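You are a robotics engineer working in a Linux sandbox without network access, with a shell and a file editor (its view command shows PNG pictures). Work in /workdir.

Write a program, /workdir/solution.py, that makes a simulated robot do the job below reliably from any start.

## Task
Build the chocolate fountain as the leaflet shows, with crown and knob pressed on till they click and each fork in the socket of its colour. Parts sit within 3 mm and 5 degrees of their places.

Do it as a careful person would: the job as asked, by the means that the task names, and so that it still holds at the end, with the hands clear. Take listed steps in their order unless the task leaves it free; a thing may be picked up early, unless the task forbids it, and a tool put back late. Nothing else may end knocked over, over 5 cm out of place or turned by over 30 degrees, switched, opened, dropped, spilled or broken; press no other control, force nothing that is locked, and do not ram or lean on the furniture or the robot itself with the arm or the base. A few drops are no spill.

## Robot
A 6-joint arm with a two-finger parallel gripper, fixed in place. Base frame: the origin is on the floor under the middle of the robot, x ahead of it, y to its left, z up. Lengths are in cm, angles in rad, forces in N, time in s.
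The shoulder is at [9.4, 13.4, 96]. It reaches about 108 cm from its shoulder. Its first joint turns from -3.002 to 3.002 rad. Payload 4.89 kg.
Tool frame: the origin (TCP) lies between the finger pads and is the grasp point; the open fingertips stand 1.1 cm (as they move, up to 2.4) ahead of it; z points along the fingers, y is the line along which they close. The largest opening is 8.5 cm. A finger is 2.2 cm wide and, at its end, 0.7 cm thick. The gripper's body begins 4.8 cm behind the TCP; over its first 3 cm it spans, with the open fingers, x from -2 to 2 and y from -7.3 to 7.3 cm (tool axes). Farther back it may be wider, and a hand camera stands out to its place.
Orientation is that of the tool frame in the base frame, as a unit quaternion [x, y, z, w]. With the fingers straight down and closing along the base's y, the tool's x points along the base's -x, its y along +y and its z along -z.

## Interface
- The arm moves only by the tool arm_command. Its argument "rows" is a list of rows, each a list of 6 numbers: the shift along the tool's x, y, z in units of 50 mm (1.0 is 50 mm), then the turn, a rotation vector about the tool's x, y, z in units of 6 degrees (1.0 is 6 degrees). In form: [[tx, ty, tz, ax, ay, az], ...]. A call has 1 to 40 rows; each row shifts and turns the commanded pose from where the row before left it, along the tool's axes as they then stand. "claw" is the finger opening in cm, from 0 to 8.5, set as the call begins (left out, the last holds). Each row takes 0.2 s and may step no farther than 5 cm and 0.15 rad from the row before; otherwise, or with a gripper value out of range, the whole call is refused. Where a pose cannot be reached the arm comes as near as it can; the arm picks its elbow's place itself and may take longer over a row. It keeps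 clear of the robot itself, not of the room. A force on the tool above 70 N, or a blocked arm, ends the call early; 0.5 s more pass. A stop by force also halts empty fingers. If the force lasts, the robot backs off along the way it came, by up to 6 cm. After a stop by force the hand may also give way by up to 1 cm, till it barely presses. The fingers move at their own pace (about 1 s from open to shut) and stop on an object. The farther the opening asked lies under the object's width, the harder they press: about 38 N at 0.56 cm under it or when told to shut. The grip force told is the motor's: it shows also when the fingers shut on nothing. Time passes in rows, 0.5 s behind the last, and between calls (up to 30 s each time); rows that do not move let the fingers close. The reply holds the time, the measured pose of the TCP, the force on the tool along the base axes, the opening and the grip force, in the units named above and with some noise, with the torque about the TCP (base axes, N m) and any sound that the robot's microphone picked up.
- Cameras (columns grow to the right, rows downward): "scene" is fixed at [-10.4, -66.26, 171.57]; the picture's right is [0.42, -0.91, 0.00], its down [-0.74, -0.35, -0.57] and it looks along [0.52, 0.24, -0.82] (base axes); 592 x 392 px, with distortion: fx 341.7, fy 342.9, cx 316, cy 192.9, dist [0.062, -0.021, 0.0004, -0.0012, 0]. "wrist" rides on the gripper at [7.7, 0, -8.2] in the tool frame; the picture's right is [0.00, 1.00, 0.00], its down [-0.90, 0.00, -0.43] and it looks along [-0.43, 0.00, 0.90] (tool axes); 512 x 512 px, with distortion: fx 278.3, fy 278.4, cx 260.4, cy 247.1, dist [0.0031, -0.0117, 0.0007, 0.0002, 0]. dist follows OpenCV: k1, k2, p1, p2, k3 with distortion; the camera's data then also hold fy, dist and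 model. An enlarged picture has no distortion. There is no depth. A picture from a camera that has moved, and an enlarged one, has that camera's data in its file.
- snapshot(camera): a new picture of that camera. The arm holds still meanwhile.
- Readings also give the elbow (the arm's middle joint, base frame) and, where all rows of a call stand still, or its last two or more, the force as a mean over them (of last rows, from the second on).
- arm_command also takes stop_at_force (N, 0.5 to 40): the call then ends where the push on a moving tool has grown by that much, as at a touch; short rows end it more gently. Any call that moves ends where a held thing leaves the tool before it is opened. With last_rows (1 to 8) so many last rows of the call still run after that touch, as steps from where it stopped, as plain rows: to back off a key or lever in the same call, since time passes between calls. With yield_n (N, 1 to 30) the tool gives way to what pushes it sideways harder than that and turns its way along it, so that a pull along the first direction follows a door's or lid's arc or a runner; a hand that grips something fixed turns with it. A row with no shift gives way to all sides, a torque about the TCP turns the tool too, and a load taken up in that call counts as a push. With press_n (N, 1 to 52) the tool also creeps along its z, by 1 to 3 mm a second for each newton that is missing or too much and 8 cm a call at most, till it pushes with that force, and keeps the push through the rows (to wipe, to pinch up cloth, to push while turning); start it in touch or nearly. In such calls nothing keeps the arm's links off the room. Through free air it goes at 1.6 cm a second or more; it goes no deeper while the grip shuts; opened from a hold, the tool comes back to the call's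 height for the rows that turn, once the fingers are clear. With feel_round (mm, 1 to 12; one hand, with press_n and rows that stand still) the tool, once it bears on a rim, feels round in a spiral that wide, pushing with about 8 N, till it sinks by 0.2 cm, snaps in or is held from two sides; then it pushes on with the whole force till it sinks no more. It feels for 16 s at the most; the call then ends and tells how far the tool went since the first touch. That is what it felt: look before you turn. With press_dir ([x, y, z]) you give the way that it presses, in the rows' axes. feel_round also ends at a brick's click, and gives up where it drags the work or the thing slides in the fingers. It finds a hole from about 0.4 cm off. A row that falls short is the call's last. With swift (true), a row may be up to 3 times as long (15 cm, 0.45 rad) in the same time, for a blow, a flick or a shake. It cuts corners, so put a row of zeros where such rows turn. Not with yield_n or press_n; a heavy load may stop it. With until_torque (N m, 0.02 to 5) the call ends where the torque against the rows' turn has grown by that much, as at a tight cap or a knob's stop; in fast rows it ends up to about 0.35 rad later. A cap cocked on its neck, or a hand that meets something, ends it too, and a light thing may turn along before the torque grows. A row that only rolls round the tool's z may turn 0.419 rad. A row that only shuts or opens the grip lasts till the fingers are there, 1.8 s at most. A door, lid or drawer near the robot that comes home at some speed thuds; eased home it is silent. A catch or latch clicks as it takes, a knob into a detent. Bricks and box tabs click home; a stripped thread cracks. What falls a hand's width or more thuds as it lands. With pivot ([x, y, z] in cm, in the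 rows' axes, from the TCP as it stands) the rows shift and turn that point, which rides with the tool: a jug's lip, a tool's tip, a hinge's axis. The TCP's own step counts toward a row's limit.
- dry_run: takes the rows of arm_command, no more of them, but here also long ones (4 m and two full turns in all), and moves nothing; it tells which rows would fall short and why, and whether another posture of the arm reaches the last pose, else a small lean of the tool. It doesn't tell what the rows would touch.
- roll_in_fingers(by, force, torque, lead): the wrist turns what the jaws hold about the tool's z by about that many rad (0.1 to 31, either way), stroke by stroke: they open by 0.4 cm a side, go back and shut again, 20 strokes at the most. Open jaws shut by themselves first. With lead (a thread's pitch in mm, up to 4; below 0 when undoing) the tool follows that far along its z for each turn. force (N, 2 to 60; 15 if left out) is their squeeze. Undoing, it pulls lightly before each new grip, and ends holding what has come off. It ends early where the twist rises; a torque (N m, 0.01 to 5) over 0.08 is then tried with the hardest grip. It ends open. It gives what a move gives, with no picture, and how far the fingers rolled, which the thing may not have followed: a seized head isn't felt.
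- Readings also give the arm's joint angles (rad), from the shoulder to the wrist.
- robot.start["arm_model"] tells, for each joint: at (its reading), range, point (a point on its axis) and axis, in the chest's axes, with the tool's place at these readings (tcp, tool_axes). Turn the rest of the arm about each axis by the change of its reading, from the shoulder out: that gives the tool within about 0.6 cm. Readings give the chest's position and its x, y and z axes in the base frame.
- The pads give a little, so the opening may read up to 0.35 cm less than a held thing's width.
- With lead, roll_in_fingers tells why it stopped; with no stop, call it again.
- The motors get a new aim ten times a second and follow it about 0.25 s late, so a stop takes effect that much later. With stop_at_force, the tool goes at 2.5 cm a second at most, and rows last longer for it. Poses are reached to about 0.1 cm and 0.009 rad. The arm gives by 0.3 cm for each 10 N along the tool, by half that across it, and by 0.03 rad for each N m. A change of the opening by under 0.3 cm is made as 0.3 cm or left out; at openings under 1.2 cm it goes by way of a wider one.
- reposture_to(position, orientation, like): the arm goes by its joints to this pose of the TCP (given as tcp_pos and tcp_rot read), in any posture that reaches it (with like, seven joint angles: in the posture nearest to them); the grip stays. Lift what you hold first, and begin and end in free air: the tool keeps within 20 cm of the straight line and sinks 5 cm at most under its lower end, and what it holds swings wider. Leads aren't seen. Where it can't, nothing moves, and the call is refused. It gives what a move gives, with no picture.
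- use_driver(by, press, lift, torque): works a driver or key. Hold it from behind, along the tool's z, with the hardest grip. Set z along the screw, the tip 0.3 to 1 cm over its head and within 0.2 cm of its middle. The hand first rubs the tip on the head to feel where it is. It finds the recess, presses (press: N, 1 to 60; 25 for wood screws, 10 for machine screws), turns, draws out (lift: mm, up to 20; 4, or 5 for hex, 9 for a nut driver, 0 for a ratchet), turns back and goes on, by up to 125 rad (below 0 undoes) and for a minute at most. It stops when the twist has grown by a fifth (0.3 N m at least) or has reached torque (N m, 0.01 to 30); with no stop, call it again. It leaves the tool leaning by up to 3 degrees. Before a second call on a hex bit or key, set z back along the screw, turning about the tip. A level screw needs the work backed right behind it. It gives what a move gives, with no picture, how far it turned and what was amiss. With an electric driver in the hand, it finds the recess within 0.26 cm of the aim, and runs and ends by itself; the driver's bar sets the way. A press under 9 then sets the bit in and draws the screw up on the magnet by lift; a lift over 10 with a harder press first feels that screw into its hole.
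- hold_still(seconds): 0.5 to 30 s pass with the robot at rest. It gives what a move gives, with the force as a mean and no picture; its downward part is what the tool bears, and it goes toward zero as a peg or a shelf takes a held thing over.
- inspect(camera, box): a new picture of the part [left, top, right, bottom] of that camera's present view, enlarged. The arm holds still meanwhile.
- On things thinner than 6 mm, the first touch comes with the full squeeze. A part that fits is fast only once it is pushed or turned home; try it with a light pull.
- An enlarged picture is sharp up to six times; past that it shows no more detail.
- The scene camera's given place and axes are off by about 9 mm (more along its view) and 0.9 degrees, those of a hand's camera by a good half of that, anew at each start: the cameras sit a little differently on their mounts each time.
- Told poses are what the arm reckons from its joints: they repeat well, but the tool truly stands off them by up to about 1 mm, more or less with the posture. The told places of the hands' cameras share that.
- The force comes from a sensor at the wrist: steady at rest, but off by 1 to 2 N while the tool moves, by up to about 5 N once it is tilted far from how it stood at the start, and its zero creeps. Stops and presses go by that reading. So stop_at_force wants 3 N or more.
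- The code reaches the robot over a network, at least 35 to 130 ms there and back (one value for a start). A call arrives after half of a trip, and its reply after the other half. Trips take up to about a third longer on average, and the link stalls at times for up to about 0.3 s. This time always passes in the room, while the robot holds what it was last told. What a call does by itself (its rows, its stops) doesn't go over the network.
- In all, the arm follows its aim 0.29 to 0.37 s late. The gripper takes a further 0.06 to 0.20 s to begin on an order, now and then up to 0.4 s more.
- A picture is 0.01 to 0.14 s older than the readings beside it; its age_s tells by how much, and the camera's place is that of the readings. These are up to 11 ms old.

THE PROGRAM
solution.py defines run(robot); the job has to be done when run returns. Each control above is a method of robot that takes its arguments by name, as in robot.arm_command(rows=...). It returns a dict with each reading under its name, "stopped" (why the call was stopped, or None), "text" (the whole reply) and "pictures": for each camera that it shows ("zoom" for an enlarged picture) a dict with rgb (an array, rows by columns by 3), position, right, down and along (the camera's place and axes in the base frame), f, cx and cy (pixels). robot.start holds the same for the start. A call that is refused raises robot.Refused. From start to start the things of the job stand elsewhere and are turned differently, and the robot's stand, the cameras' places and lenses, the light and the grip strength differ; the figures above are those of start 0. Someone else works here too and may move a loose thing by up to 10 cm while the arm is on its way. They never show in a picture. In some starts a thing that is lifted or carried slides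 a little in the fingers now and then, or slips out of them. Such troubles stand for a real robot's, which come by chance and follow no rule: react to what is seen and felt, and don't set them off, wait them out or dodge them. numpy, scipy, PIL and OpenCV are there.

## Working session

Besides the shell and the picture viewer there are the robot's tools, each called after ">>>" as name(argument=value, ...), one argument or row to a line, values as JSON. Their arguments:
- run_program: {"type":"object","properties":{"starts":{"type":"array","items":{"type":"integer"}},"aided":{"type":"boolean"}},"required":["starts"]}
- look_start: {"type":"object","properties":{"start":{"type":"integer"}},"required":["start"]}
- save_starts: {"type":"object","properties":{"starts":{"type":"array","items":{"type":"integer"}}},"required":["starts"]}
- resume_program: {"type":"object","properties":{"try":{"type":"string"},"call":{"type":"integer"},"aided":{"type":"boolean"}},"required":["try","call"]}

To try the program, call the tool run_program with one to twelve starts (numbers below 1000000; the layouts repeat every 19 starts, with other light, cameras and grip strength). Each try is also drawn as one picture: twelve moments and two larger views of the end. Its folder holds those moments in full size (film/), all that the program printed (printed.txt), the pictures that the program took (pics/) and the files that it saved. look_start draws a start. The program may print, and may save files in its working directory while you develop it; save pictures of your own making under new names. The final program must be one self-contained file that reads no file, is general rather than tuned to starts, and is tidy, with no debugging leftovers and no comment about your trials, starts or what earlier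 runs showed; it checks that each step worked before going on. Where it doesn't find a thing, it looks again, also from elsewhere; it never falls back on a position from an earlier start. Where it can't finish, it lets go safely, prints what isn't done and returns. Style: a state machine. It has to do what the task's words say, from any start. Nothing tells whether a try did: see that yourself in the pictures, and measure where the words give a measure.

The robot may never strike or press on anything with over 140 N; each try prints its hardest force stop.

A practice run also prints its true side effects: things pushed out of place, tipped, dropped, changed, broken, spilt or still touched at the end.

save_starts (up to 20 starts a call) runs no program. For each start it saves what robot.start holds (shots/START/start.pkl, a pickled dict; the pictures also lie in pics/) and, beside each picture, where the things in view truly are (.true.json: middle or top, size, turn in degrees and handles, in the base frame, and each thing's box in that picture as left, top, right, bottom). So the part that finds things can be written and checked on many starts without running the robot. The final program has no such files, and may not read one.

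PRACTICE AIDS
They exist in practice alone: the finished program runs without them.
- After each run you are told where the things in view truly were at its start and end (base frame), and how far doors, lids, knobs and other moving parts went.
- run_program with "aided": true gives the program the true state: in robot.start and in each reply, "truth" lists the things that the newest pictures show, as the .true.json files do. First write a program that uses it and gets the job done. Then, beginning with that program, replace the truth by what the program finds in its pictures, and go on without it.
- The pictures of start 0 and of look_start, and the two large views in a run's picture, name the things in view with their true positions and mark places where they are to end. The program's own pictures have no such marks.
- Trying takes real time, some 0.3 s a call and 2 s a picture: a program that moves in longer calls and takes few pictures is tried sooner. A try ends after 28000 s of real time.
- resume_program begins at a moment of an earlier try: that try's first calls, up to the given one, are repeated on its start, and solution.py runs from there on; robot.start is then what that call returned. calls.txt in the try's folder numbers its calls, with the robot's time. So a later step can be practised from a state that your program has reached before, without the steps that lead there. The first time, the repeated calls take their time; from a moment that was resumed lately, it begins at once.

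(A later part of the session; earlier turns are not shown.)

```bash
cd /workdir && cat src/c_arm.py src/d_vision.py
```

```text
# ---------------------------------------------------------------- the arm

SHOULDER = np.array([6.0, 0.0, 96.0])
UPPER_ARM, FOREARM, SIDE_STEP, WRIST_STEP, TOOL_LENGTH = 42.5, 39.2, 13.4, 10.0, 24.2
JOINT_LOW = np.array([-2.9, -1.6, 0.25, -1.1, 0.3, -2.98])
JOINT_HIGH = np.array([2.9, 1.9, 2.7, 4.7, 2.85, 2.98])
OPEN = 8.5
PAD_HALF_WIDTH = 1.1


def azimuth(position):
    return bearing(position - SHOULDER)


def tip_reach(opening):
    """How far the fingertips stand ahead of the TCP."""
    return math.sqrt(5.7 ** 2 - (opening / 2 - 0.6) ** 2) - 3.23


def hand_balls(opening):
    """The hand as balls (x, y, z, radius) in the tool frame."""
    tip, half = tip_reach(opening), opening / 2
    balls = [(0, 0, -9.7, 3.8), (0, 0, -13, 3.9), (0, 0, -17, 3.9), (0, 0, -21, 4.5), (0, 0, -24.2, 5.2),
             (0, 0, -27, 4.6), (0, 0, -6.9, 2.1), (8.3, 0, -9.4, 2.3), (5, 0, -10.6, 1.2), (-4.0, 0, -8.4, 2.4)]
    for side in (-1, 1):
        balls += [(x, side * (half + 0.38), tip - back, 0.4) for x in (-0.7, 0.7) for back in (0.4, 1.2, 2.0)]
        balls += [(0, side * (half + 0.9), tip - 3.0, 1.1), (0, side * (half + 1.3), tip - 4.4, 1.4),
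                  (0, side * (half / 2 + 2.9), tip / 2 - 4.9, 1.5), (0, side * (4.2 + half / 3), -6.0, 1.6),
                  (0, side * 2.2, -6.9, 2.1)]
    return np.array(balls, float)


def solve_arm(tools):
    """For a stack of tool poses: the room left to the joints' ends (below 0: out of reach), the joints'
    angles, and the arm's links as balls."""
    tools = np.asarray(tools)
    z_axis = tools[:, :3, 2]
    wrist = tools[:, :3, 3] - TOOL_LENGTH * z_axis - SHOULDER
    spread = np.maximum(np.hypot(wrist[:, 0], wrist[:, 1]), SIDE_STEP + 0.1)
    pan = np.arctan2(wrist[:, 1], wrist[:, 0]) - np.arcsin(SIDE_STEP / spread)
    out = np.stack([np.cos(pan), np.sin(pan), 0 * pan], 1)
    side = np.cross(UP, out)
    step = unit(np.cross(z_axis, side))
    bend = wrist - WRIST_STEP * step - SIDE_STEP * side
    far, high = (bend * out).sum(1), bend[:, 2]
    cosine = (far ** 2 + high ** 2 - UPPER_ARM ** 2 - FOREARM ** 2) / (2 * UPPER_ARM * FOREARM)
    elbow = np.arccos(np.clip(cosine, -1, 1))
    lift = np.arctan2(far, high) - np.arctan2(FOREARM * np.sin(elbow), UPPER_ARM + FOREARM * np.cos(elbow))
    pitch = lift + elbow + np.arctan2(step[:, 2], (step * out).sum(1))
    swing = np.arccos(np.clip((z_axis * side).sum(1), -1, 1))
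    roll = np.arctan2((step * tools[:, :3, 1]).sum(1), -(step * tools[:, :3, 0]).sum(1))
    joints = np.stack([pan, lift, elbow, pitch, swing, roll], 1)
    room = np.minimum(joints - JOINT_LOW, JOINT_HIGH - joints).min(1) - np.maximum(cosine - 1, 0)
    elbow_at = UPPER_ARM * (np.sin(lift)[:, None] * out + np.cos(lift)[:, None] * UP)
    centres = [bend + offset * side for offset in (-2.5, 3, 8, 13.4)] + [wrist - 5 * step, wrist - 13 * step]
    centres += [bend + share * (elbow_at - bend) for share in (0.17, 0.34, 0.5, 0.7)]
    radii = np.broadcast_to(np.array([5.2] * 4 + [4.6] * 6)[:, None], (len(tools), 10, 1))
    return room, joints, np.concatenate([np.stack(centres, 1) + SHOULDER, radii], 2)


def tool_at(joints):
    pan, lift, elbow, pitch, swing, roll = joints
    out, side = level(pan), level(pan + math.pi / 2)
    upper, fore, step = (math.sin(angle) * out + math.cos(angle) * UP
                         for angle in (lift, lift + elbow, math.pi / 2 + lift + elbow - pitch))
    z_axis = math.cos(swing) * side + math.sin(swing) * np.cross(side, step)
    y_axis = math.sin(roll) * step + math.cos(roll) * np.cross(step, z_axis)
    position = SHOULDER + UPPER_ARM * upper + FOREARM * fore + WRIST_STEP * step + SIDE_STEP * side
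    return pose(position + TOOL_LENGTH * z_axis, np.column_stack([np.cross(y_axis, z_axis), y_axis, z_axis]))


def carry_balls(tools, balls):
    centres = np.einsum("nij,kj->nki", tools[:, :3, :3], balls[:, :3]) + tools[:, None, :3, 3]
    return np.concatenate([centres, np.broadcast_to(balls[:, 3:], (len(tools), len(balls), 1))], 2)


def strides(start, goal, stride):
    return max(distance(start[:3, 3], goal[:3, 3]) / stride, np.linalg.norm(turn_between(start, goal)) / 0.135)


def straight(start, goal, stride):
    """Poses along the straight line to the goal."""
    shares = np.linspace(0, 1, max(1, math.ceil(strides(start, goal, stride))) + 1)[1:]
    way, twist = goal[:3, 3] - start[:3, 3], turn_between(start, goal)
    return [pose(start[:3, 3] + share * way, start[:3, :3] @ turn(share * twist)) for share in shares]


def swung(start, goal, stride):
    """Poses on the way to the goal, with all joints turning evenly."""
    first, last = solve_arm([start, goal])[1]
    rough = [tool_at(joints) for joints in np.linspace(first, last, 9)]
    count = max(1, math.ceil(8 * max(strides(a, b, stride) for a, b in zip(rough, rough[1:]))))
    return [tool_at(joints) for joints in np.linspace(first, last, count + 1)[1:]]


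class Room:
    """What the arm has to keep clear of: the table, upright drums (x, y, radius, top) and slabs (pose, half size)."""

    STAND = (SHOULDER[0], SHOULDER[1], 17.0, 104.0)
    WIDE_BERTH = 2.5

    def __init__(self, drums, slabs):
        self.drums, self.slabs = np.array([self.STAND, *drums], float), slabs

    def gaps(self, balls):
        """The gap between each ball and whatever is nearest to it."""
        centres, drums = balls[..., :3], self.drums
        aside = np.hypot(centres[..., :1] - drums[:, 0], centres[..., 1:2] - drums[:, 1]) - drums[:, 2]
        above = centres[..., 2:] - drums[:, 3]
        gap = np.hypot(np.maximum(aside, 0), np.maximum(above, 0)) + np.minimum(np.maximum(aside, above), 0)
        gap = gap.min(-1)
        for frame, half_size in self.slabs:
            beyond = np.abs(apply(inverse(frame), centres)) - half_size
            gap = np.minimum(gap, np.linalg.norm(np.maximum(beyond, 0), axis=-1))
        # The fingers work right down to the table, so small balls may come nearer to it.
        over_table = centres[..., 2] - TABLE + np.where(balls[..., 3] < 0.5, 2.0, 0.0)
        return np.minimum(gap, over_table) - balls[..., 3]

    def arm_gaps(self, tools, balls):
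        """For each tool pose the gaps of the arm's links and of the balls that the tool carries."""
        return np.hstack([self.gaps(solve_arm(tools)[2]) - 1.0, self.gaps(carry_balls(np.asarray(tools), balls))])

    def crowding(self, tools, opening, rise=0.0):
        """A cost for working at each pose and that much above it; infinite where the arm can't."""
        room, joints, _ = solve_arm(tools)
        cost = 0.5 * np.abs(joints[:, 5]) + 10 * np.maximum(0.3 - room, 0)
        for height in {0.0, rise / 2, rise}:
            raised = [shifted(tool, UP * height) for tool in tools]
            gaps = self.arm_gaps(raised, hand_balls(opening))
            possible = (gaps.min(1) > 0.1) & (solve_arm(raised)[0] > 0.03)
            cost += np.where(possible, (np.maximum(3 - gaps, 0) ** 3).sum(1) / 4, np.inf)
        return cost

    def route(self, start, goal, balls):
        """The lowest way up, across and down that keeps well clear of everything, or None."""
        end_gaps = np.maximum(self.arm_gaps([start, goal], balls).min(1), -0.5) - 0.1
        best, least_lack = None, self.WIDE_BERTH - 0.6
        for rise in (0, 3, 6, 10, 15, 21, 28):
            for draw_in in (0, 6, 14):
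                corners = [shifted(end, -draw_in * level(azimuth(end[:3, 3]))) for end in (start, goal)]
                for corner in corners:
                    corner[2, 3] = max(start[2, 3], goal[2, 3]) + rise
                if solve_arm(corners)[0].min() < -0.05:
                    continue
                path = straight(start, corners[0], 3) + swung(*corners, 3.5) + straight(corners[1], goal, 3)
                room, joints, _ = solve_arm([start, *path])
                if room.min() < -0.05 or np.abs(np.diff(joints, axis=0)).max() > 0.8:
                    continue
                away = np.linalg.norm(np.array(path)[:, None, :3, 3] - [start[:3, 3], goal[:3, 3]], axis=2)
                wanted = np.minimum((end_gaps + 0.25 * away).min(1), self.WIDE_BERTH)
                gaps = self.arm_gaps(path, balls).min(1)
                if (gaps >= wanted).all():
                    return path
                if (gaps >= np.minimum(wanted, 0.5)).all() and (wanted - gaps).max() < least_lack:
                    best, least_lack = path, (wanted - gaps).max()
        return best


class Arm:
    """Moves the tool. The robot's rows count from the commanded pose, so that pose is tracked here."""

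    def __init__(self, robot):
        self.robot, self.sounds = robot, []
        self.read(robot.start)
        self.aim = self.tool.copy()
        self.opening = self.width

    def read(self, reply):
        self.tool = pose(reply["tcp_pos"], Rotation.from_quat(reply["tcp_rot"]).as_matrix())
        self.width, self.stopped = reply["width"], reply["stopped"] or ""
        self.sounds += [sound.strip() for sound in (reply.get("heard") or "").split(",") if sound]

    def rows_to(self, path):
        return [[*(apply(inverse(a), b[:3, 3]) / 5).tolist(), *(turn_between(a, b) / math.radians(6)).tolist()]
                for a, b in zip([self.aim, *path], path)]

    def reaches(self, path):
        """Asks the robot itself whether it can run through these poses."""
        sparse = path[::-math.ceil(len(path) / 40)][::-1]
        try:
            return "would fall short" not in self.robot.dry_run(rows=self.rows_to(sparse))
        except self.robot.Refused:
            return False

    def follow(self, path, **options):
        """Runs through the poses; returns whether the arm got to the last one unhindered."""
        for first in range(0, len(path), 40):
            piece = path[first:first + 40]
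            self.read(self.robot.arm_command(rows=self.rows_to(piece), **options))
            self.aim = piece[-1].copy()
            if self.stopped:
                self.aim = self.tool.copy()
                if "left the tool" in self.stopped:
                    raise Trouble("it slipped out of the fingers")
                return False
        return True

    def travel(self, path):
        """A move through free air, where the commanded pose ends within the motors' rounding of the measured one."""
        if not self.follow([*path, path[-1]]):
            raise Trouble(f"the arm was stopped on its way ({self.stopped})")
        offset = np.clip(self.aim[:3, 3] - self.tool[:3, 3], -0.06, 0.06)
        twist = np.clip(turn_between(self.tool, self.aim), -0.006, 0.006)
        self.aim = pose(self.tool[:3, 3] + offset, self.tool[:3, :3] @ turn(twist))

    def rise(self, height, stride=1.5):
        self.travel(straight(self.aim, shifted(self.aim, UP * height), stride))

    def settle(self, goal):
        """Moves to a goal nearby and takes out what is left of the error."""
        for _ in range(3):
            self.travel(straight(self.aim, goal, 1.5))
            if np.abs(self.tool[:3, 3] - goal[:3, 3]).max() < 0.08:
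                return
        if distance(self.tool[:3, 3], goal[:3, 3]) > 0.3:
            raise Trouble("the arm does not reach its aim")

    def feel(self, goal, force, stride):
        """Moves towards the goal till it meets that force; returns whether it met it."""
        return not self.follow(straight(self.aim, goal, stride), stop_at_force=force)

    def feel_round(self):
        """Presses lightly downwards and circles till the held part sinks."""
        self.follow([self.aim] * 3, press_n=6, feel_round=4, press_dir=(-UP @ self.tool[:3, :3]).tolist())
        self.aim = self.tool.copy()

    def set_fingers(self, opening):
        self.opening = opening
        self.follow([self.aim] * 2, claw=float(opening))

    def wait(self, seconds):
        self.read(self.robot.hold_still(seconds=seconds))


# ---------------------------------------------------------------- pictures

def nudges(steps):
    """Poses for rows of three shifts and a rotation vector."""
    steps = np.atleast_2d(steps)
    matrices = np.tile(np.eye(4), (len(steps), 1, 1))
    matrices[:, :3, :3], matrices[:, :3, 3] = turn(steps[:, 3:]), steps[:, :3]
    return matrices


def sample(image, pixels):
    pixels = pixels.astype(np.float32)
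    return cv2.remap(image, pixels[..., 0], pixels[..., 1], cv2.INTER_LINEAR)


def doubled(vectors):
    """Vectors at twice their angle, so that opposite ones become alike."""
    x, y = vectors[..., 0], vectors[..., 1]
    return np.stack([x * x - y * y, 2 * x * y], -1)


def edge_field(shades, faint=0.12):
    """The doubled direction of the gradient: of length 1 on a clear edge and near 0 elsewhere."""
    dx, dy = (cv2.Sobel(shades, cv2.CV_32F, *order) / 8 for order in ((1, 0), (0, 1)))
    xx, yy, xy = (cv2.transform(product, np.ones((1, 3))) for product in (dx * dx, dy * dy, dx * dy))
    return np.dstack([xx - yy, 2 * xy]) / (xx + yy + faint ** 2)[..., None]


def tones(rgb):
    """Red and blue against green, and the brightness, all as logarithms."""
    red, green, blue = np.moveaxis(np.log(np.asarray(rgb, np.float32) + 8), -1, 0)
    return np.stack([red - green, blue - green, (red + green + blue) / 3], -1)


def likeness(tone, colour):
    """From 0 to 1: how well a tone agrees with a colour, given as a tone and its spread."""
    return np.exp(-0.5 * (((tone - np.float32(colour[0])) / np.float32(colour[1])) ** 2).sum(-1))


def hand_blocks(opening):
    """What the hand's camera sees of the hand, in the tool frame."""
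    tip, half = tip_reach(opening), opening / 2
    pad = [(1.15, half + out, tip - back) for out in (0.1, 0.8) for back in (0, 3.9)] + [(0.8, half + 1.5, tip - 0.9)]
    links = [(1.4, half + 0.3, tip - 3.2), (1.4, half + 2.6, tip - 2.9), (2.0, half / 3 + 5.6, -5.6),
             (2.0, half / 3 + 4.5, -8.5), (2.0, 1.2, -7.0)]
    palm = [(2.2, 0, -4.9), (2.2, 3.5, -4.9), (3.8, 0, -7.5), (3.8, 3.8, -7.5)]
    return [Block(np.vstack([np.array(corners) * [x, side, 1] for x in (-1, 1)]))
            for corners in (pad, links, palm) for side in (-1, 1)]


class Camera:
    """The hand's camera. Its mount starts as the robot tells it and is corrected by calibration."""

    def __init__(self, robot, arm):
        self.robot, self.arm = robot, arm
        self.lens = robot.start["pictures"]["wrist"]
        axes = np.column_stack([self.lens[axis] for axis in ("right", "down", "along")])
        self.mount = inverse(arm.tool) @ pose(self.lens["position"], axes)

    def wide(self):
        data = self.robot.snapshot(camera="wrist")["pictures"]["wrist"]
        return Picture(self, data, self.arm.tool, self.arm.width)

    def close(self, points, margin):
        """An enlarged picture of the points and that much round them."""
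        seen = apply(inverse(self.arm.tool @ self.mount), points)
        scale = self.lens["f"] / np.maximum(seen[:, 2:], 3)
        pixels = seen[:, :2] * scale + [self.lens["cx"], self.lens["cy"]]
        last = min(self.lens["rgb"].shape[:2]) - 1
        low, high = np.clip([(pixels - margin * scale).min(0), (pixels + margin * scale).max(0)], 0, last)
        size = max(last / 5, (high - low).max())
        low = np.clip((low + high - size) / 2, 0, last - size)
        data = self.robot.inspect(camera="wrist", box=[int(end) for end in (*low, *(low + size))])["pictures"]["zoom"]
        return Picture(self, data, self.arm.tool, self.arm.width)


class Picture:
    def __init__(self, camera, data, tool, opening):
        self.camera, self.tool, self.hand = camera, tool, hand_blocks(opening)
        self.lens = np.array([[data["f"], 0, data["cx"]], [0, data.get("fy", data["f"]), data["cy"]], [0, 0, 1]])
        self.rgb = cv2.undistort(np.ascontiguousarray(data["rgb"]), self.lens, np.array(data.get("dist", [0.0] * 5)))
        self.shades = cv2.GaussianBlur(np.sqrt(self.rgb.astype(np.float32) + 4), (0, 0), 0.9)
        self.edges, self.tones = edge_field(self.shades), tones(self.rgb)

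    @property
    def frame(self):
        return self.tool @ self.camera.mount

    @property
    def eye(self):
        return self.frame[:3, 3]

    def project(self, points, frame=None):
        seen = apply(inverse(self.frame if frame is None else frame), points) @ self.lens.T
        return seen[..., :2] / np.maximum(seen[..., 2:], 0.5)

    def scale(self, points):
        """Pixels to the cm at these points."""
        return self.lens[0, 0] / np.maximum((points - self.eye) @ self.frame[:3, 2], 3)

    def without(self, mask, corners):
        pixels = self.project(corners).round().astype(np.int32)
        return cv2.fillConvexPoly(mask.copy(), cv2.convexHull(pixels), 0)

    @cached_property
    def free(self):
        """1 where neither the hand nor the picture's border is in the way."""
        mask = np.pad(np.ones(np.subtract(self.rgb.shape[:2], 2), np.uint8), 1)
        for block in self.hand:
            mask = self.without(mask, apply(self.tool, block.corners))
        return cv2.erode(mask, np.ones((9, 9)))

    def shows(self, point):
        return bool(sample(self.free, self.project(point)[None, None])[0, 0])

    def outline(self, shapes, at, others):
        """The edge points that should show, in the shapes' frame, and the edges' normals in the picture."""
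        points, directions = outline(shapes, at, self.eye, [(self.hand, self.tool), *others])
        pixels = self.project(apply(at, points))
        along = self.project(apply(at, points + 0.01 * directions)) - pixels
        shown = ((pixels > 4) & (pixels < np.array(self.rgb.shape[1::-1]) - 5)).all(1)
        return points[shown], unit(along[shown, ::-1] * [1, -1])

    def nearest_edges(self, pixels, normals, reach):
        """How far along each normal the best edge lies, and how clear it is (0 to 1)."""
        offsets = np.arange(-math.ceil(reach) - 1.5, math.ceil(reach) + 1.6, 0.5)
        probes = pixels[:, None] + offsets[:, None] * normals[:, None]
        shades = sample(self.shades, probes)
        slope = np.linalg.norm(shades[:, 2:] - shades[:, :-2], axis=2)
        clear = (sample(self.edges, probes[:, 2:-2]) * doubled(normals)[:, None]).sum(2)
        left, middle, right = slope[:, :-2], slope[:, 1:-1], slope[:, 2:]
        peaks = (middle > left) & (middle >= right) & (np.abs(offsets[2:-2]) <= reach)
        merit = peaks * np.maximum(clear, 0) * middle ** 0.3 * np.exp(-(offsets[2:-2] / reach) ** 2)
        best = np.arange(len(pixels)), merit.argmax(1)
        fine = 0.25 * (left - right)[best] / np.minimum((left - 2 * middle + right)[best], -1e-6)
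        return offsets[2:-2][best[1]] + np.clip(fine, -0.25, 0.25), np.maximum(clear * peaks, 0)[best]


def colour_share(pictures, points, colour):
    """How well the pictures show that colour at the points."""
    shares = []
    for picture in pictures:
        pixels = picture.project(points)[None]
        shares += likeness(sample(picture.tones, pixels), colour)[sample(picture.free, pixels) > 0].tolist()
    return np.mean(shares) if shares else 0.0


@dataclass
class Match:
    at: np.ndarray
    support: float  # the share of its outline that lies on edges of the pictures
    points: int     # how much outline there was to see


def refine(pictures, shapes, guess, frame, slack, others=()):
    """Draws the shapes' outline onto the pictures' edges. slack is how far the guess may be off: three
    shifts and three turns in the axes of frame."""
    loose, change = np.flatnonzero(slack), np.zeros(6)
    prior = np.array(slack, float)[loose] ** -2
    for reach in (0.25, 0.15, 0.1, 0.07, None):
        at, *trials = frame @ nudges([change, *(change + 1e-4 * np.eye(6)[loose])]) @ inverse(frame) @ guess
        rows = []
        for picture in pictures:
            points, normals = picture.outline(shapes, at, others)
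            if len(points) < 8:
                continue
            pixels, scale = picture.project(apply(at, points)), picture.scale(apply(at, points)).mean()
            offsets, clear = picture.nearest_edges(pixels, normals, max(1.5, (reach or 0.06) * scale))
            slopes = [((picture.project(apply(trial, points)) - pixels) * normals).sum(1) / 1e-4 for trial in trials]
            rows.append(np.column_stack([clear, np.column_stack([offsets, *slopes]) / max(0.5, 0.03 * scale)]))
        if not rows:
            return Match(guess, 0.0, 0)
        table = np.vstack(rows)
        clear, offsets, slopes = table[:, 0], table[:, 1], table[:, 2:]
        if reach is None:
            return Match(at, float((clear > 0.5).mean()), len(clear))
        step = np.zeros(len(loose))
        for softness in (16, 6, 2, 1):
            weights = 0.1 * clear ** 2 / (1 + (offsets - slopes @ step) ** 2 / softness)
            step = np.linalg.solve(slopes.T * weights @ slopes + np.diag(prior),
                                   slopes.T * weights @ offsets - prior * change[loose])
        change[loose] += step


def locate(pictures, shapes, guess, frame, ranges, slack, others=(), tries=4):
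    """Tries the shapes at a grid of poses round the guess and refines the best few. ranges maps an axis
    (0 to 2 shifts, 3 to 5 turns, in the axes of frame) to the values to try."""
    grid = np.meshgrid(*ranges.values(), indexing="ij")
    steps = np.zeros((grid[0].size, 6))
    steps[:, list(ranges)] = np.stack(grid, -1).reshape(len(steps), -1)
    trials = frame @ nudges(steps) @ inverse(frame) @ guess
    scores = np.zeros(len(trials))
    for picture in pictures:
        points, normals = picture.outline(shapes, guess, others)
        if len(points) < 8:
            continue
        points, normals = (values[::1 + len(points) // 300] for values in (points, normals))
        blur = max(0.6, 0.06 * picture.scale(apply(guess, points)).mean())
        edges = cv2.GaussianBlur(picture.edges, (0, 0), blur)
        for first in range(0, len(trials), 2000):
            some = trials[first:first + 2000]
            pixels = picture.project(points @ some[:, :3, :3].transpose(0, 2, 1) + some[:, None, :3, 3])
            scores[first:first + 2000] += (sample(edges, pixels) * doubled(normals)).sum((1, 2))
    peaks = np.flatnonzero(scores == maximum_filter(scores.reshape(grid[0].shape), 3).ravel())
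    matches = [refine(pictures, shapes, trials[k], frame, slack, others)
               for k in peaks[np.argsort(-scores[peaks])[:tries]]]
    most = max(match.points for match in matches)
    return max(matches, key=lambda match: match.support * math.sqrt(match.points / max(most, 1)))
```

```bash
cd /workdir && cat src/e_search.py src/f_plan.py
```

```text
# ---------------------------------------------------------------- searching the table

WORKPLACE = (55.0, -45.0), 70.0
LEAFLET_SIZE, LEAFLET_LEAN = np.array([1.6, 43.0, 33.0]), 0.6


class TopView:
    """Pictures laid onto level planes and blended: a map of a square of the table. A screen's corners mark
    something that is left out of each picture."""

    CELL = 0.25

    def __init__(self, pictures, middle, reach, screen=None):
        self.pictures, self.layers = pictures, {}
        self.masks = [picture.free if screen is None else picture.without(picture.free, screen) for picture in pictures]
        steps = np.arange(-reach, reach, self.CELL)
        self.spots = np.dstack(np.meshgrid(middle[0] + steps, middle[1] + steps, [TABLE])).astype(np.float32)

    def layer(self, height):
        """The edge field and the tones on the plane that high over the table."""
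        if height not in self.layers:
            points, edges, tone, total = self.spots + UP * height, 0, 0, 1e-3
            for picture, mask in zip(self.pictures, self.masks):
                pixels = picture.project(points)
                steep = np.maximum(unit(picture.eye - points)[..., 2], 0)
                weight = (sample(mask, pixels) * steep ** 4)[..., None].astype(np.float32)
                edges += weight * edge_field(sample(picture.shades, pixels), 0.25)
                tone += weight * sample(picture.tones, pixels)
                total += weight
            self.layers[height] = edges / total, tone / total
        return self.layers[height]

    def gather(self, points, weights, maps):
        """For each spot, the mean of weights times maps(layer) at the points, counted from that spot."""
        half = int(np.abs(points[:, :2]).max() / self.CELL) + 2
        heights, total = np.round((points[:, 2] - TABLE) * 2) / 2, 0
        for height in np.unique(heights):
            kernel = np.zeros((2 * half + 1, 2 * half + 1, weights.shape[1]), np.float32)
            column, row = (np.round(points[heights == height, :2] / self.CELL).astype(int) + half).T
            np.add.at(kernel, (row, column), weights[heights == height] / len(points))
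            for k, values in enumerate(maps(*self.layer(height))):
                total += cv2.filter2D(values, -1, kernel[..., k], borderType=cv2.BORDER_CONSTANT)
        return total

    def edge_match(self, points, directions):
        return self.gather(points, -doubled(directions), lambda edges, _: cv2.split(edges))

    def colour_match(self, points, colour):
        return self.gather(points, np.ones((len(points), 1)), lambda _, tone: [likeness(tone, colour)])

    def match(self, shapes, at, core, colour):
        """For each spot, how well shapes that rest like this fit there in outline and colour."""
        points, directions = outline(shapes, at, at[:3, 3] + [0.1, 0, 500])
        points, core = apply(at, points), apply(at, core)
        if slant(at) > 1:
            points[:, 2] = core[:, 2] = at[2, 3]
        return self.edge_match(points, directions @ at[:3, :3].T) * (0.25 + self.colour_match(core, colour))

    def read(self, scores, points):
        return sample(scores, (points - self.spots[0, 0]) / self.CELL)

    def peaks(self, scores, count):
        """The best spots, as shifts from the origin, and their scores."""
        found = np.flatnonzero(scores == cv2.dilate(scores, np.ones((11, 11))))
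        found = found[np.argsort(-scores.ravel()[found])[:count]]
        return [(self.spots.reshape(-1, 3)[k] * [1, 1, 0], float(scores.ravel()[k])) for k in found]


def spot_base(picture):
    """The best fit of the base in one picture: first its round housing, then the turn that suits its sockets."""
    view = TopView([picture], *WORKPLACE)
    hub = view.peaks(view.match(HOUSING, upright(UP * TABLE), circle(6.4, 4.2, 24), WHITE), 1)[0][0] + UP * TABLE
    ring = circle(0.93, TABLE + 6, 24)
    scores = view.edge_match(ring, unit(np.cross(UP, ring)))
    scores += sum(view.colour_match(ring * [0.8, 0.8, 1], colour) for colour in COLOURS.values())
    guesses = [upright(hub, yaw) for yaw in span(math.pi, 0.03)]
    sockets = np.array([apply(guess, [(*spot, 0) for spot in SOCKETS]) for guess in guesses])
    best = view.read(cv2.dilate(scores, np.ones((3, 3))), sockets).sum(1).argmax()
    return sight_base(picture, guesses[best], 0.8)


def sight_base(picture, guess, reach):
    """Fits the base in one picture, letting it be off in all the ways that a wrong camera mount would show."""
    middle = apply(guess, BASE_MIDDLE)
    ranges = {0: span(reach, 0.2), 1: span(reach, 0.2), 2: span(2.1, 0.7), 5: span(0.06, 0.03)}
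    return locate([picture], BASE, guess, pose(middle, towards(picture.eye - middle)), ranges, [1, 1, 1, 0.02, 0.02, 0.03])


def calibrate(camera, sightings, guess):
    """Corrects the camera's mount so that the sightings (picture, match) of the base agree; returns its pose."""
    marks, told = np.vstack([circle(7, 4, 6), [(*spot, 6) for spot in SOCKETS]]), camera.mount

    def poses(values):
        return guess @ upright((*values[:2], 0), values[2]), told @ nudges(values[3:])[0]

    def misfit(values):
        base, mount = poses(values)
        errors = [values[3:] / [1, 1, 1.5, 0.02, 0.02, 0.02]]
        for picture, match in sightings:
            seen = apply(match.at, marks)
            error = picture.project(apply(base, marks), picture.tool @ mount) - picture.project(seen)
            errors.append(error.ravel() / max(1.0, 0.1 * picture.scale(seen).mean()))
        return np.concatenate(errors)

    base, camera.mount = poses(least_squares(misfit, np.zeros(9), loss="soft_l1").x)
    return base


def match_sockets(pictures, base):
    """Each fork's socket, by colour."""
    fits = [[colour_share(pictures, apply(base, circle(0.7, 5.0, 12) + [*spot, 0]), part.colour) for spot in SOCKETS]
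            for part in FORKS]
    return {FORKS[row]: SOCKETS[column] for row, column in zip(*linear_sum_assignment(fits, maximize=True))}


def find_table(view, base):
    """The pose of the table's top, x pointing away from the robot, and half its depth and length."""
    tone = cv2.blur(view.layer(0.0)[1], (5, 5))
    wood = np.median(view.read(tone, apply(base, circle(14, 0, 60) + BASE_MIDDLE)[None])[0], axis=0)
    mask = np.uint8((tone[..., 0] > wood[0] - 0.07) & (tone[..., 2] < wood[2] + 0.45))
    mask = cv2.morphologyEx(mask, cv2.MORPH_OPEN, np.ones((17, 17)))
    contour = max(cv2.findContours(mask, cv2.RETR_EXTERNAL, cv2.CHAIN_APPROX_SIMPLE)[0], key=cv2.contourArea)
    corners = cv2.boxPoints(cv2.minAreaRect(contour)) * view.CELL + view.spots[0, 0, :2]
    middle = np.array([*corners.mean(0), TABLE])
    depth, length = sorted([corners[1] - corners[0], corners[2] - corners[1]], key=np.linalg.norm)
    depth *= np.sign(depth @ (middle - SHOULDER)[:2])
    return upright(middle, bearing(depth)), np.linalg.norm([depth, length], axis=1) / 2


def find_leaflet(view, heading):
    """The pose of the leaflet's middle, from its lower edge: white paper with wood before it and beside it."""
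    across, beside, candidates = span(20, 1.0), [-24, -23, -22, 22, 23, 24], []
    for yaw in heading + span(0.3, 0.03):
        at = upright(UP * TABLE, yaw)
        edge, paper, before, flanks = (apply(at, [(x, y, 0) for x in depths for y in sides]) for depths, sides in
                                       (([0], across), ([0.75, 2], across), ([-1, -2], across), ([0.5, 1.5], beside)))
        scores = view.edge_match(edge, np.tile(at[:3, 1], (len(edge), 1))) + view.colour_match(paper, WHITE)
        scores -= view.colour_match(before, WHITE) + view.colour_match(flanks, WHITE) / 2
        candidates += [(score, shifted(at, spot)) for spot, score in view.peaks(scores, 1)]
    lower_edge = max(candidates, key=lambda candidate: candidate[0])[1]
    return lower_edge @ pose((0.4, 0, 0), turn([0, LEAFLET_LEAN, 0])) @ pose(UP * 16.1)


def lying(part, height):
    """Poses all round of a part that lies with its middle that high over the origin."""
    rotations = [turn(UP * yaw) @ turn([0, math.pi / 2, 0]) for yaw in HEADINGS]
    return [pose(UP * (TABLE + height) - rotation[:, 2] * part.height / 2, rotation) for rotation in rotations]


def rests(part, fallen):
    """The poses in which a part rests over the origin: as it was laid out, or after a fall."""
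    if not fallen:
        return lying(part, 2.0) if part in FORKS else [upright(UP * (TABLE + 0.6 * (part is AUGER)))]
    if part.height > part.radius:
        return lying(part, part.radius)
    return [upright(UP * (TABLE + height)) for height in (1.0, 2.5, 4.5)]


def fit_resting(pictures, part, guess, reach, others, free=False):
    """Fits a part that rests about like the guess. Only if it is free may its height and slant change."""
    frame = upright(part.middle(guess), bearing(guess[:3, 2]))
    ranges, slack = {0: span(reach, 0.1), 1: span(reach, 0.1)}, np.array([0.5, 0.5, 0, 0, 0, 0])
    lies = slant(guess) > 1
    if lies:
        ranges[5], slack[5] = span(0.09, 0.03), 0.1
    if part is AUGER:
        ranges[3 if lies else 5], slack[3 if lies else 5] = span(math.pi, 0.4), 1.0
    if free:
        ranges.update({0: span(reach, 0.2), 1: span(reach, 0.2), 2: span(1.0, 0.25), 4: span(0.24, 0.08)})
        slack[2], slack[4] = 0.5, 0.1
        if not lies and part is not AUGER:
            ranges[3], slack[3] = span(0.24, 0.08), 0.1
    match = locate(pictures, part.shapes, guess, frame, ranges, slack, others, tries=2)
    return match if colour_share(pictures, apply(match.at, part.core), part.colour) > 0.2 else Match(guess, 0.0, 0)


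def search(view, part, allowed, others, fallen):
    """The best fit of a part, among the spots that look most like it from above."""
    shapes = [*part.shapes, AUGER_STAND] if part is AUGER and not fallen else part.shapes
    candidates = [(score, shifted(at, spot)) for at in rests(part, fallen)
                  for spot, score in view.peaks(view.match(shapes, at, part.core, part.colour) * allowed, 3)]
    best, best_merit = Match(None, 0.0, 0), 0.0
    for score, guess in sorted(candidates, key=lambda candidate: -candidate[0])[:3]:
        middle = part.middle(guess)
        pictures = sorted((picture for picture in view.pictures if picture.shows(middle)),
                          key=lambda picture: distance(picture.eye, middle))[:3]
        if pictures and score > best_merit:
            match = fit_resting(pictures, part, guess, 0.8 if fallen else 0.4, others, free=fallen)
            if score * match.support > best_merit:
                best, best_merit = match, score * match.support
    return best


def face_window(picture, column):
    """Turns the column's frame so that its x points through one of the three dark windows in its foot."""
    def brightness(heights):
        rings = np.array([apply(column, circle(COLUMN.radius, z, 360)) for z in heights])
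        return sample(picture.tones, picture.project(rings))[..., 2].mean(0)

    facing = circle(1, 0, 360) @ unit(apply(inverse(column), picture.eye) * [1, 1, 0])
    weight = np.maximum(facing - 0.2, 0).reshape(3, -1)
    darker = (brightness([1.3, 1.5]) - brightness([0.4, 0.6, 0.8])).reshape(3, -1)
    darker = uniform_filter1d((darker * weight).sum(0) / weight.sum(0), 37, mode="wrap")
    return spun(column, math.radians(darker.argmax()))


def fit_held(picture, part, expected, others):
    """Fits a part in the fingers: where it should be, or else slid and swivelled between the pads."""
    tool = picture.tool
    across = unit(np.cross(tool[:3, 1], expected[:3, 2]))
    frame = pose(apply(tool, UP * (tip_reach(part.width) - 0.8)),
                 np.column_stack([across, np.cross(expected[:3, 2], across), expected[:3, 2]]))
    firm = {0: span(0.24, 0.08), 1: span(0.08, 0.08), 2: span(0.24, 0.08)}
    slid = {0: span(0.9 if part in FORKS else 0.3, 0.1), 2: np.arange(-0.3 * part.height, 0.4, 0.12), 4: span(0.4, 0.025)}
    slack = np.array([0.15, 0.1, 0.2, 0.015, 0.03, 0.1 if part is AUGER else 0.01])
    if part.grip_radius:
        firm = {0: span(0.15, 0.15), 2: span(0.3, 0.15), 3: span(0.2, 0.02), 4: span(0.1, 0.025)}
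        slid.update({0: span(0.3, 0.3), 3: span(0.3, 0.025), 4: span(0.3, 0.03)})
        slack[2:5] = 0.3, 0.1, 0.1
    first, second = (locate([picture], part.shapes, expected, frame, ranges, slack, others, tries=3) for ranges in (firm, slid))
    return second if second.support > first.support + 0.08 and second.points > 0.7 * first.points else first


# ---------------------------------------------------------------- what is where, and how to take it

class Scene:
    """What is known of the table. Loose parts have poses in the robot's frame, fitted ones in the base's."""

    def __init__(self):
        self.base = self.table = self.half_table = self.leaflet = self.auger_stand = None
        self.sockets, self.loose, self.fitted = {}, {}, {}

    def survey_furniture(self, pictures):
        view = TopView(pictures, *WORKPLACE)
        self.table, self.half_table = find_table(view, self.base)
        self.leaflet = find_leaflet(view, bearing(self.table[:3, 0]))

    def seat(self, part):
        spot = PIN if part is KNOB else self.sockets.get(part, (0, 0))
        return self.base @ pose((*spot, part.seat))

    def places(self, without=None):
        places = {**self.loose, **{part: self.base @ at for part, at in self.fitted.items()}}
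        return {part: at for part, at in places.items() if part is not without}

    def bodies(self, without=None):
        """Everything that may hide a part from the camera."""
        return [(BASE, self.base), *((part.shapes, at) for part, at in self.places(without).items())]

    def room(self, without=None):
        """Besides the things on it, the table has walls behind it and to its left, and a neighbour to its right."""
        drums = base_drums(self.base) + [drum for part, at in self.places(without).items() for drum in part.drums(at)]
        if self.auger_stand is not None:
            drums.append((*self.auger_stand[:2], AUGER_STAND.radius, TABLE + 2.4))
        depth, length = self.half_table
        beyond = [((depth + 101, 0, 0), (100, 300, 200)), ((0, length + 101, 0), (300, 100, 200)),
                  ((0, -length - 105, 0), (depth, 100, 18))]
        return Room(drums, [(self.leaflet, LEAFLET_SIZE / 2), *((self.table @ pose(at), size) for at, size in beyond)])

    def top_view(self, pictures, middle, reach):
        corners = [LEAFLET_SIZE / 2 * (x, y, z) for x in (-1, 1) for y in (-1, 1) for z in (-1, 1)]
        return TopView(pictures, middle, reach, apply(self.leaflet, corners))

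    def find(self, view, part):
        """Searches the view for a loose part, where no other part is known to be."""
        allowed = (np.abs(apply(inverse(self.table), view.spots)[..., :2]) < self.half_table).all(-1)
        taken = [(*self.base[:2, 3], 1.5), *((*self.seat(other)[:2, 3], 1.5) for other in self.fitted)]
        taken += [drum[:3] for other, at in self.loose.items() if other is not part for drum in other.drums(at)]
        if self.auger_stand is not None and part is not AUGER:
            taken.append((*self.auger_stand[:2], AUGER_STAND.radius))
        for x, y, radius in taken if part not in FORKS else ():
            allowed &= np.hypot(view.spots[..., 0] - x, view.spots[..., 1] - y) > radius
        match = search(view, part, allowed, self.bodies(part), fallen=False)
        if match.support < 0.7:
            other = search(view, part, allowed, self.bodies(part), fallen=True)
            match = other if other.support > match.support + 0.1 else match
        return match

    def put(self, part, at):
        self.loose[part] = at
        if part is AUGER and slant(at) < 0.1:
            self.auger_stand = at[:3, 3]


def survey_poses(round_number):
    """An inner and an outer arc of poses high over the table; each round has its own."""
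    shift = (0, 0.2, -0.2)[round_number % 3]
    inner = [(angle, 55, -0.17) for angle in (-0.26, -0.79, -1.31)]
    outer = [(angle, 79, 0.17) for angle in (-1.26, -0.79, -0.31)]
    return [pose(SHOULDER + radius * level(angle + shift / 2) + UP * 19, attitude(angle - 2 * shift, tilt))
            for angle, radius, tilt in inner + outer]


def viewpoints(room, target, away, count):
    """Tool poses whose camera sees the target from that far away: from above, then from far apart sides."""
    eye, sight = np.array([7.7, 0, -8.2]), np.array([-math.sin(0.26), 0, math.cos(0.26)])
    rotations = [attitude(heading, tilt) for tilt in (-0.26, 0.0, 0.3) for heading in HEADINGS[::2]]
    tools = np.array([pose(target - rotation @ (eye + away * sight), rotation) for rotation in rotations])
    costs = room.crowding(tools, OPEN)
    tools, costs = tools[costs < 6], costs[costs < 6]
    if not len(tools):
        return []
    sights = tools[:, :3, :3] @ sight
    chosen = [np.argmin(sights[:, 2] + 0.01 * costs)]
    for _ in range(count - 1):
        apart = np.linalg.norm(sights[:, None] - sights[chosen], axis=2).min(1)
        chosen.append(np.argmax(apart - 0.03 * costs))
    tools = tools[sorted(set(chosen))]
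    return list(tools[np.argsort(solve_arm(tools)[1][:, 5])])


def standing_grasps(part, at, tilt):
    """Tool poses all round a standing part. A tilted pad grips with its lower corner."""
    contact = np.array([0.85 * min(1.0, tilt / 0.35), -part.grip_radius, tip_reach(part.width)])
    rotations = [attitude(heading, tilt) for heading in HEADINGS]
    frame = pose(at[:3, 3], towards(at[:3, 2]))
    return [frame @ pose(UP * part.grip - rotation @ contact, rotation) for rotation in rotations]


def lying_grasps(part, at, tilt):
    """The tool pose across a lying part, its fingers tilted towards the part's foot."""
    middle, heading = apply(at, UP * max(part.grip, part.height / 2)), bearing(-at[:3, 2])
    depth = min(1.0, middle[2] - TABLE - 0.2)
    back, ahead = min(depth * math.tan(tilt), 1.0), min(depth / math.tan(tilt), 2.2 / math.cos(tilt))
    corner = middle - UP * depth - level(heading) * (ahead - back) / 2
    rotation = attitude(heading, tilt)
    return [pose(corner - rotation @ [PAD_HALF_WIDTH, 0, tip_reach(part.width)], rotation)]


def seat_turns(room, part, seat, held):
    """The seat turned all round, with the cost of fitting a part that is held like this, cheapest first.
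    A part that isn't round should face as in the leaflet."""
    seats = [spun(seat, yaw) for yaw in HEADINGS]
    costs = room.crowding([shifted(at, UP * part.let_go) @ inverse(held) for at in seats],
                          part.opening, part.entry - part.let_go + 3)
    costs += 40 * (np.cos(part.symmetry * HEADINGS) < 0.999)
    return [(costs[k], seats[k]) for k in np.argsort(costs) if np.isfinite(costs[k])]


@dataclass
class Plan:
    cost: float
    held: np.ndarray  # the part's pose in the tool frame
    seat: np.ndarray  # the pose in which it is to end
    lead_in: float    # how far over the grasp the fingertips are clear of the part


def plans(room, part, at, seat):
    """The ways to take a part that also let the hand fit it, cheapest first."""
    if slant(at) > 1:
        choices = [(lying_grasps(part, at, tilt), 60 * abs(tilt - 0.6)) for tilt in np.arange(0.05, 1.0, 0.11)]
        lead_in = part.radius + 1.9
    else:
        choices = [(standing_grasps(part, at, tilt), 170 * tilt) for tilt in (0, 0.26, 0.44, 0.61, 0.79)]
        lead_in = part.height - part.grip + 0.8
    found = []
    for grasps, awkwardness in choices:
        costs = room.crowding(grasps, part.opening, lead_in + 1) + awkwardness
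        for k in np.argsort(costs)[:18:3]:
            if np.isfinite(costs[k]):
                held = inverse(grasps[k]) @ at
                found += [Plan(costs[k] + cost, held, turned, lead_in) for cost, turned in seat_turns(room, part, seat, held)[:6:2]]
    return sorted(found, key=lambda plan: plan.cost)
```

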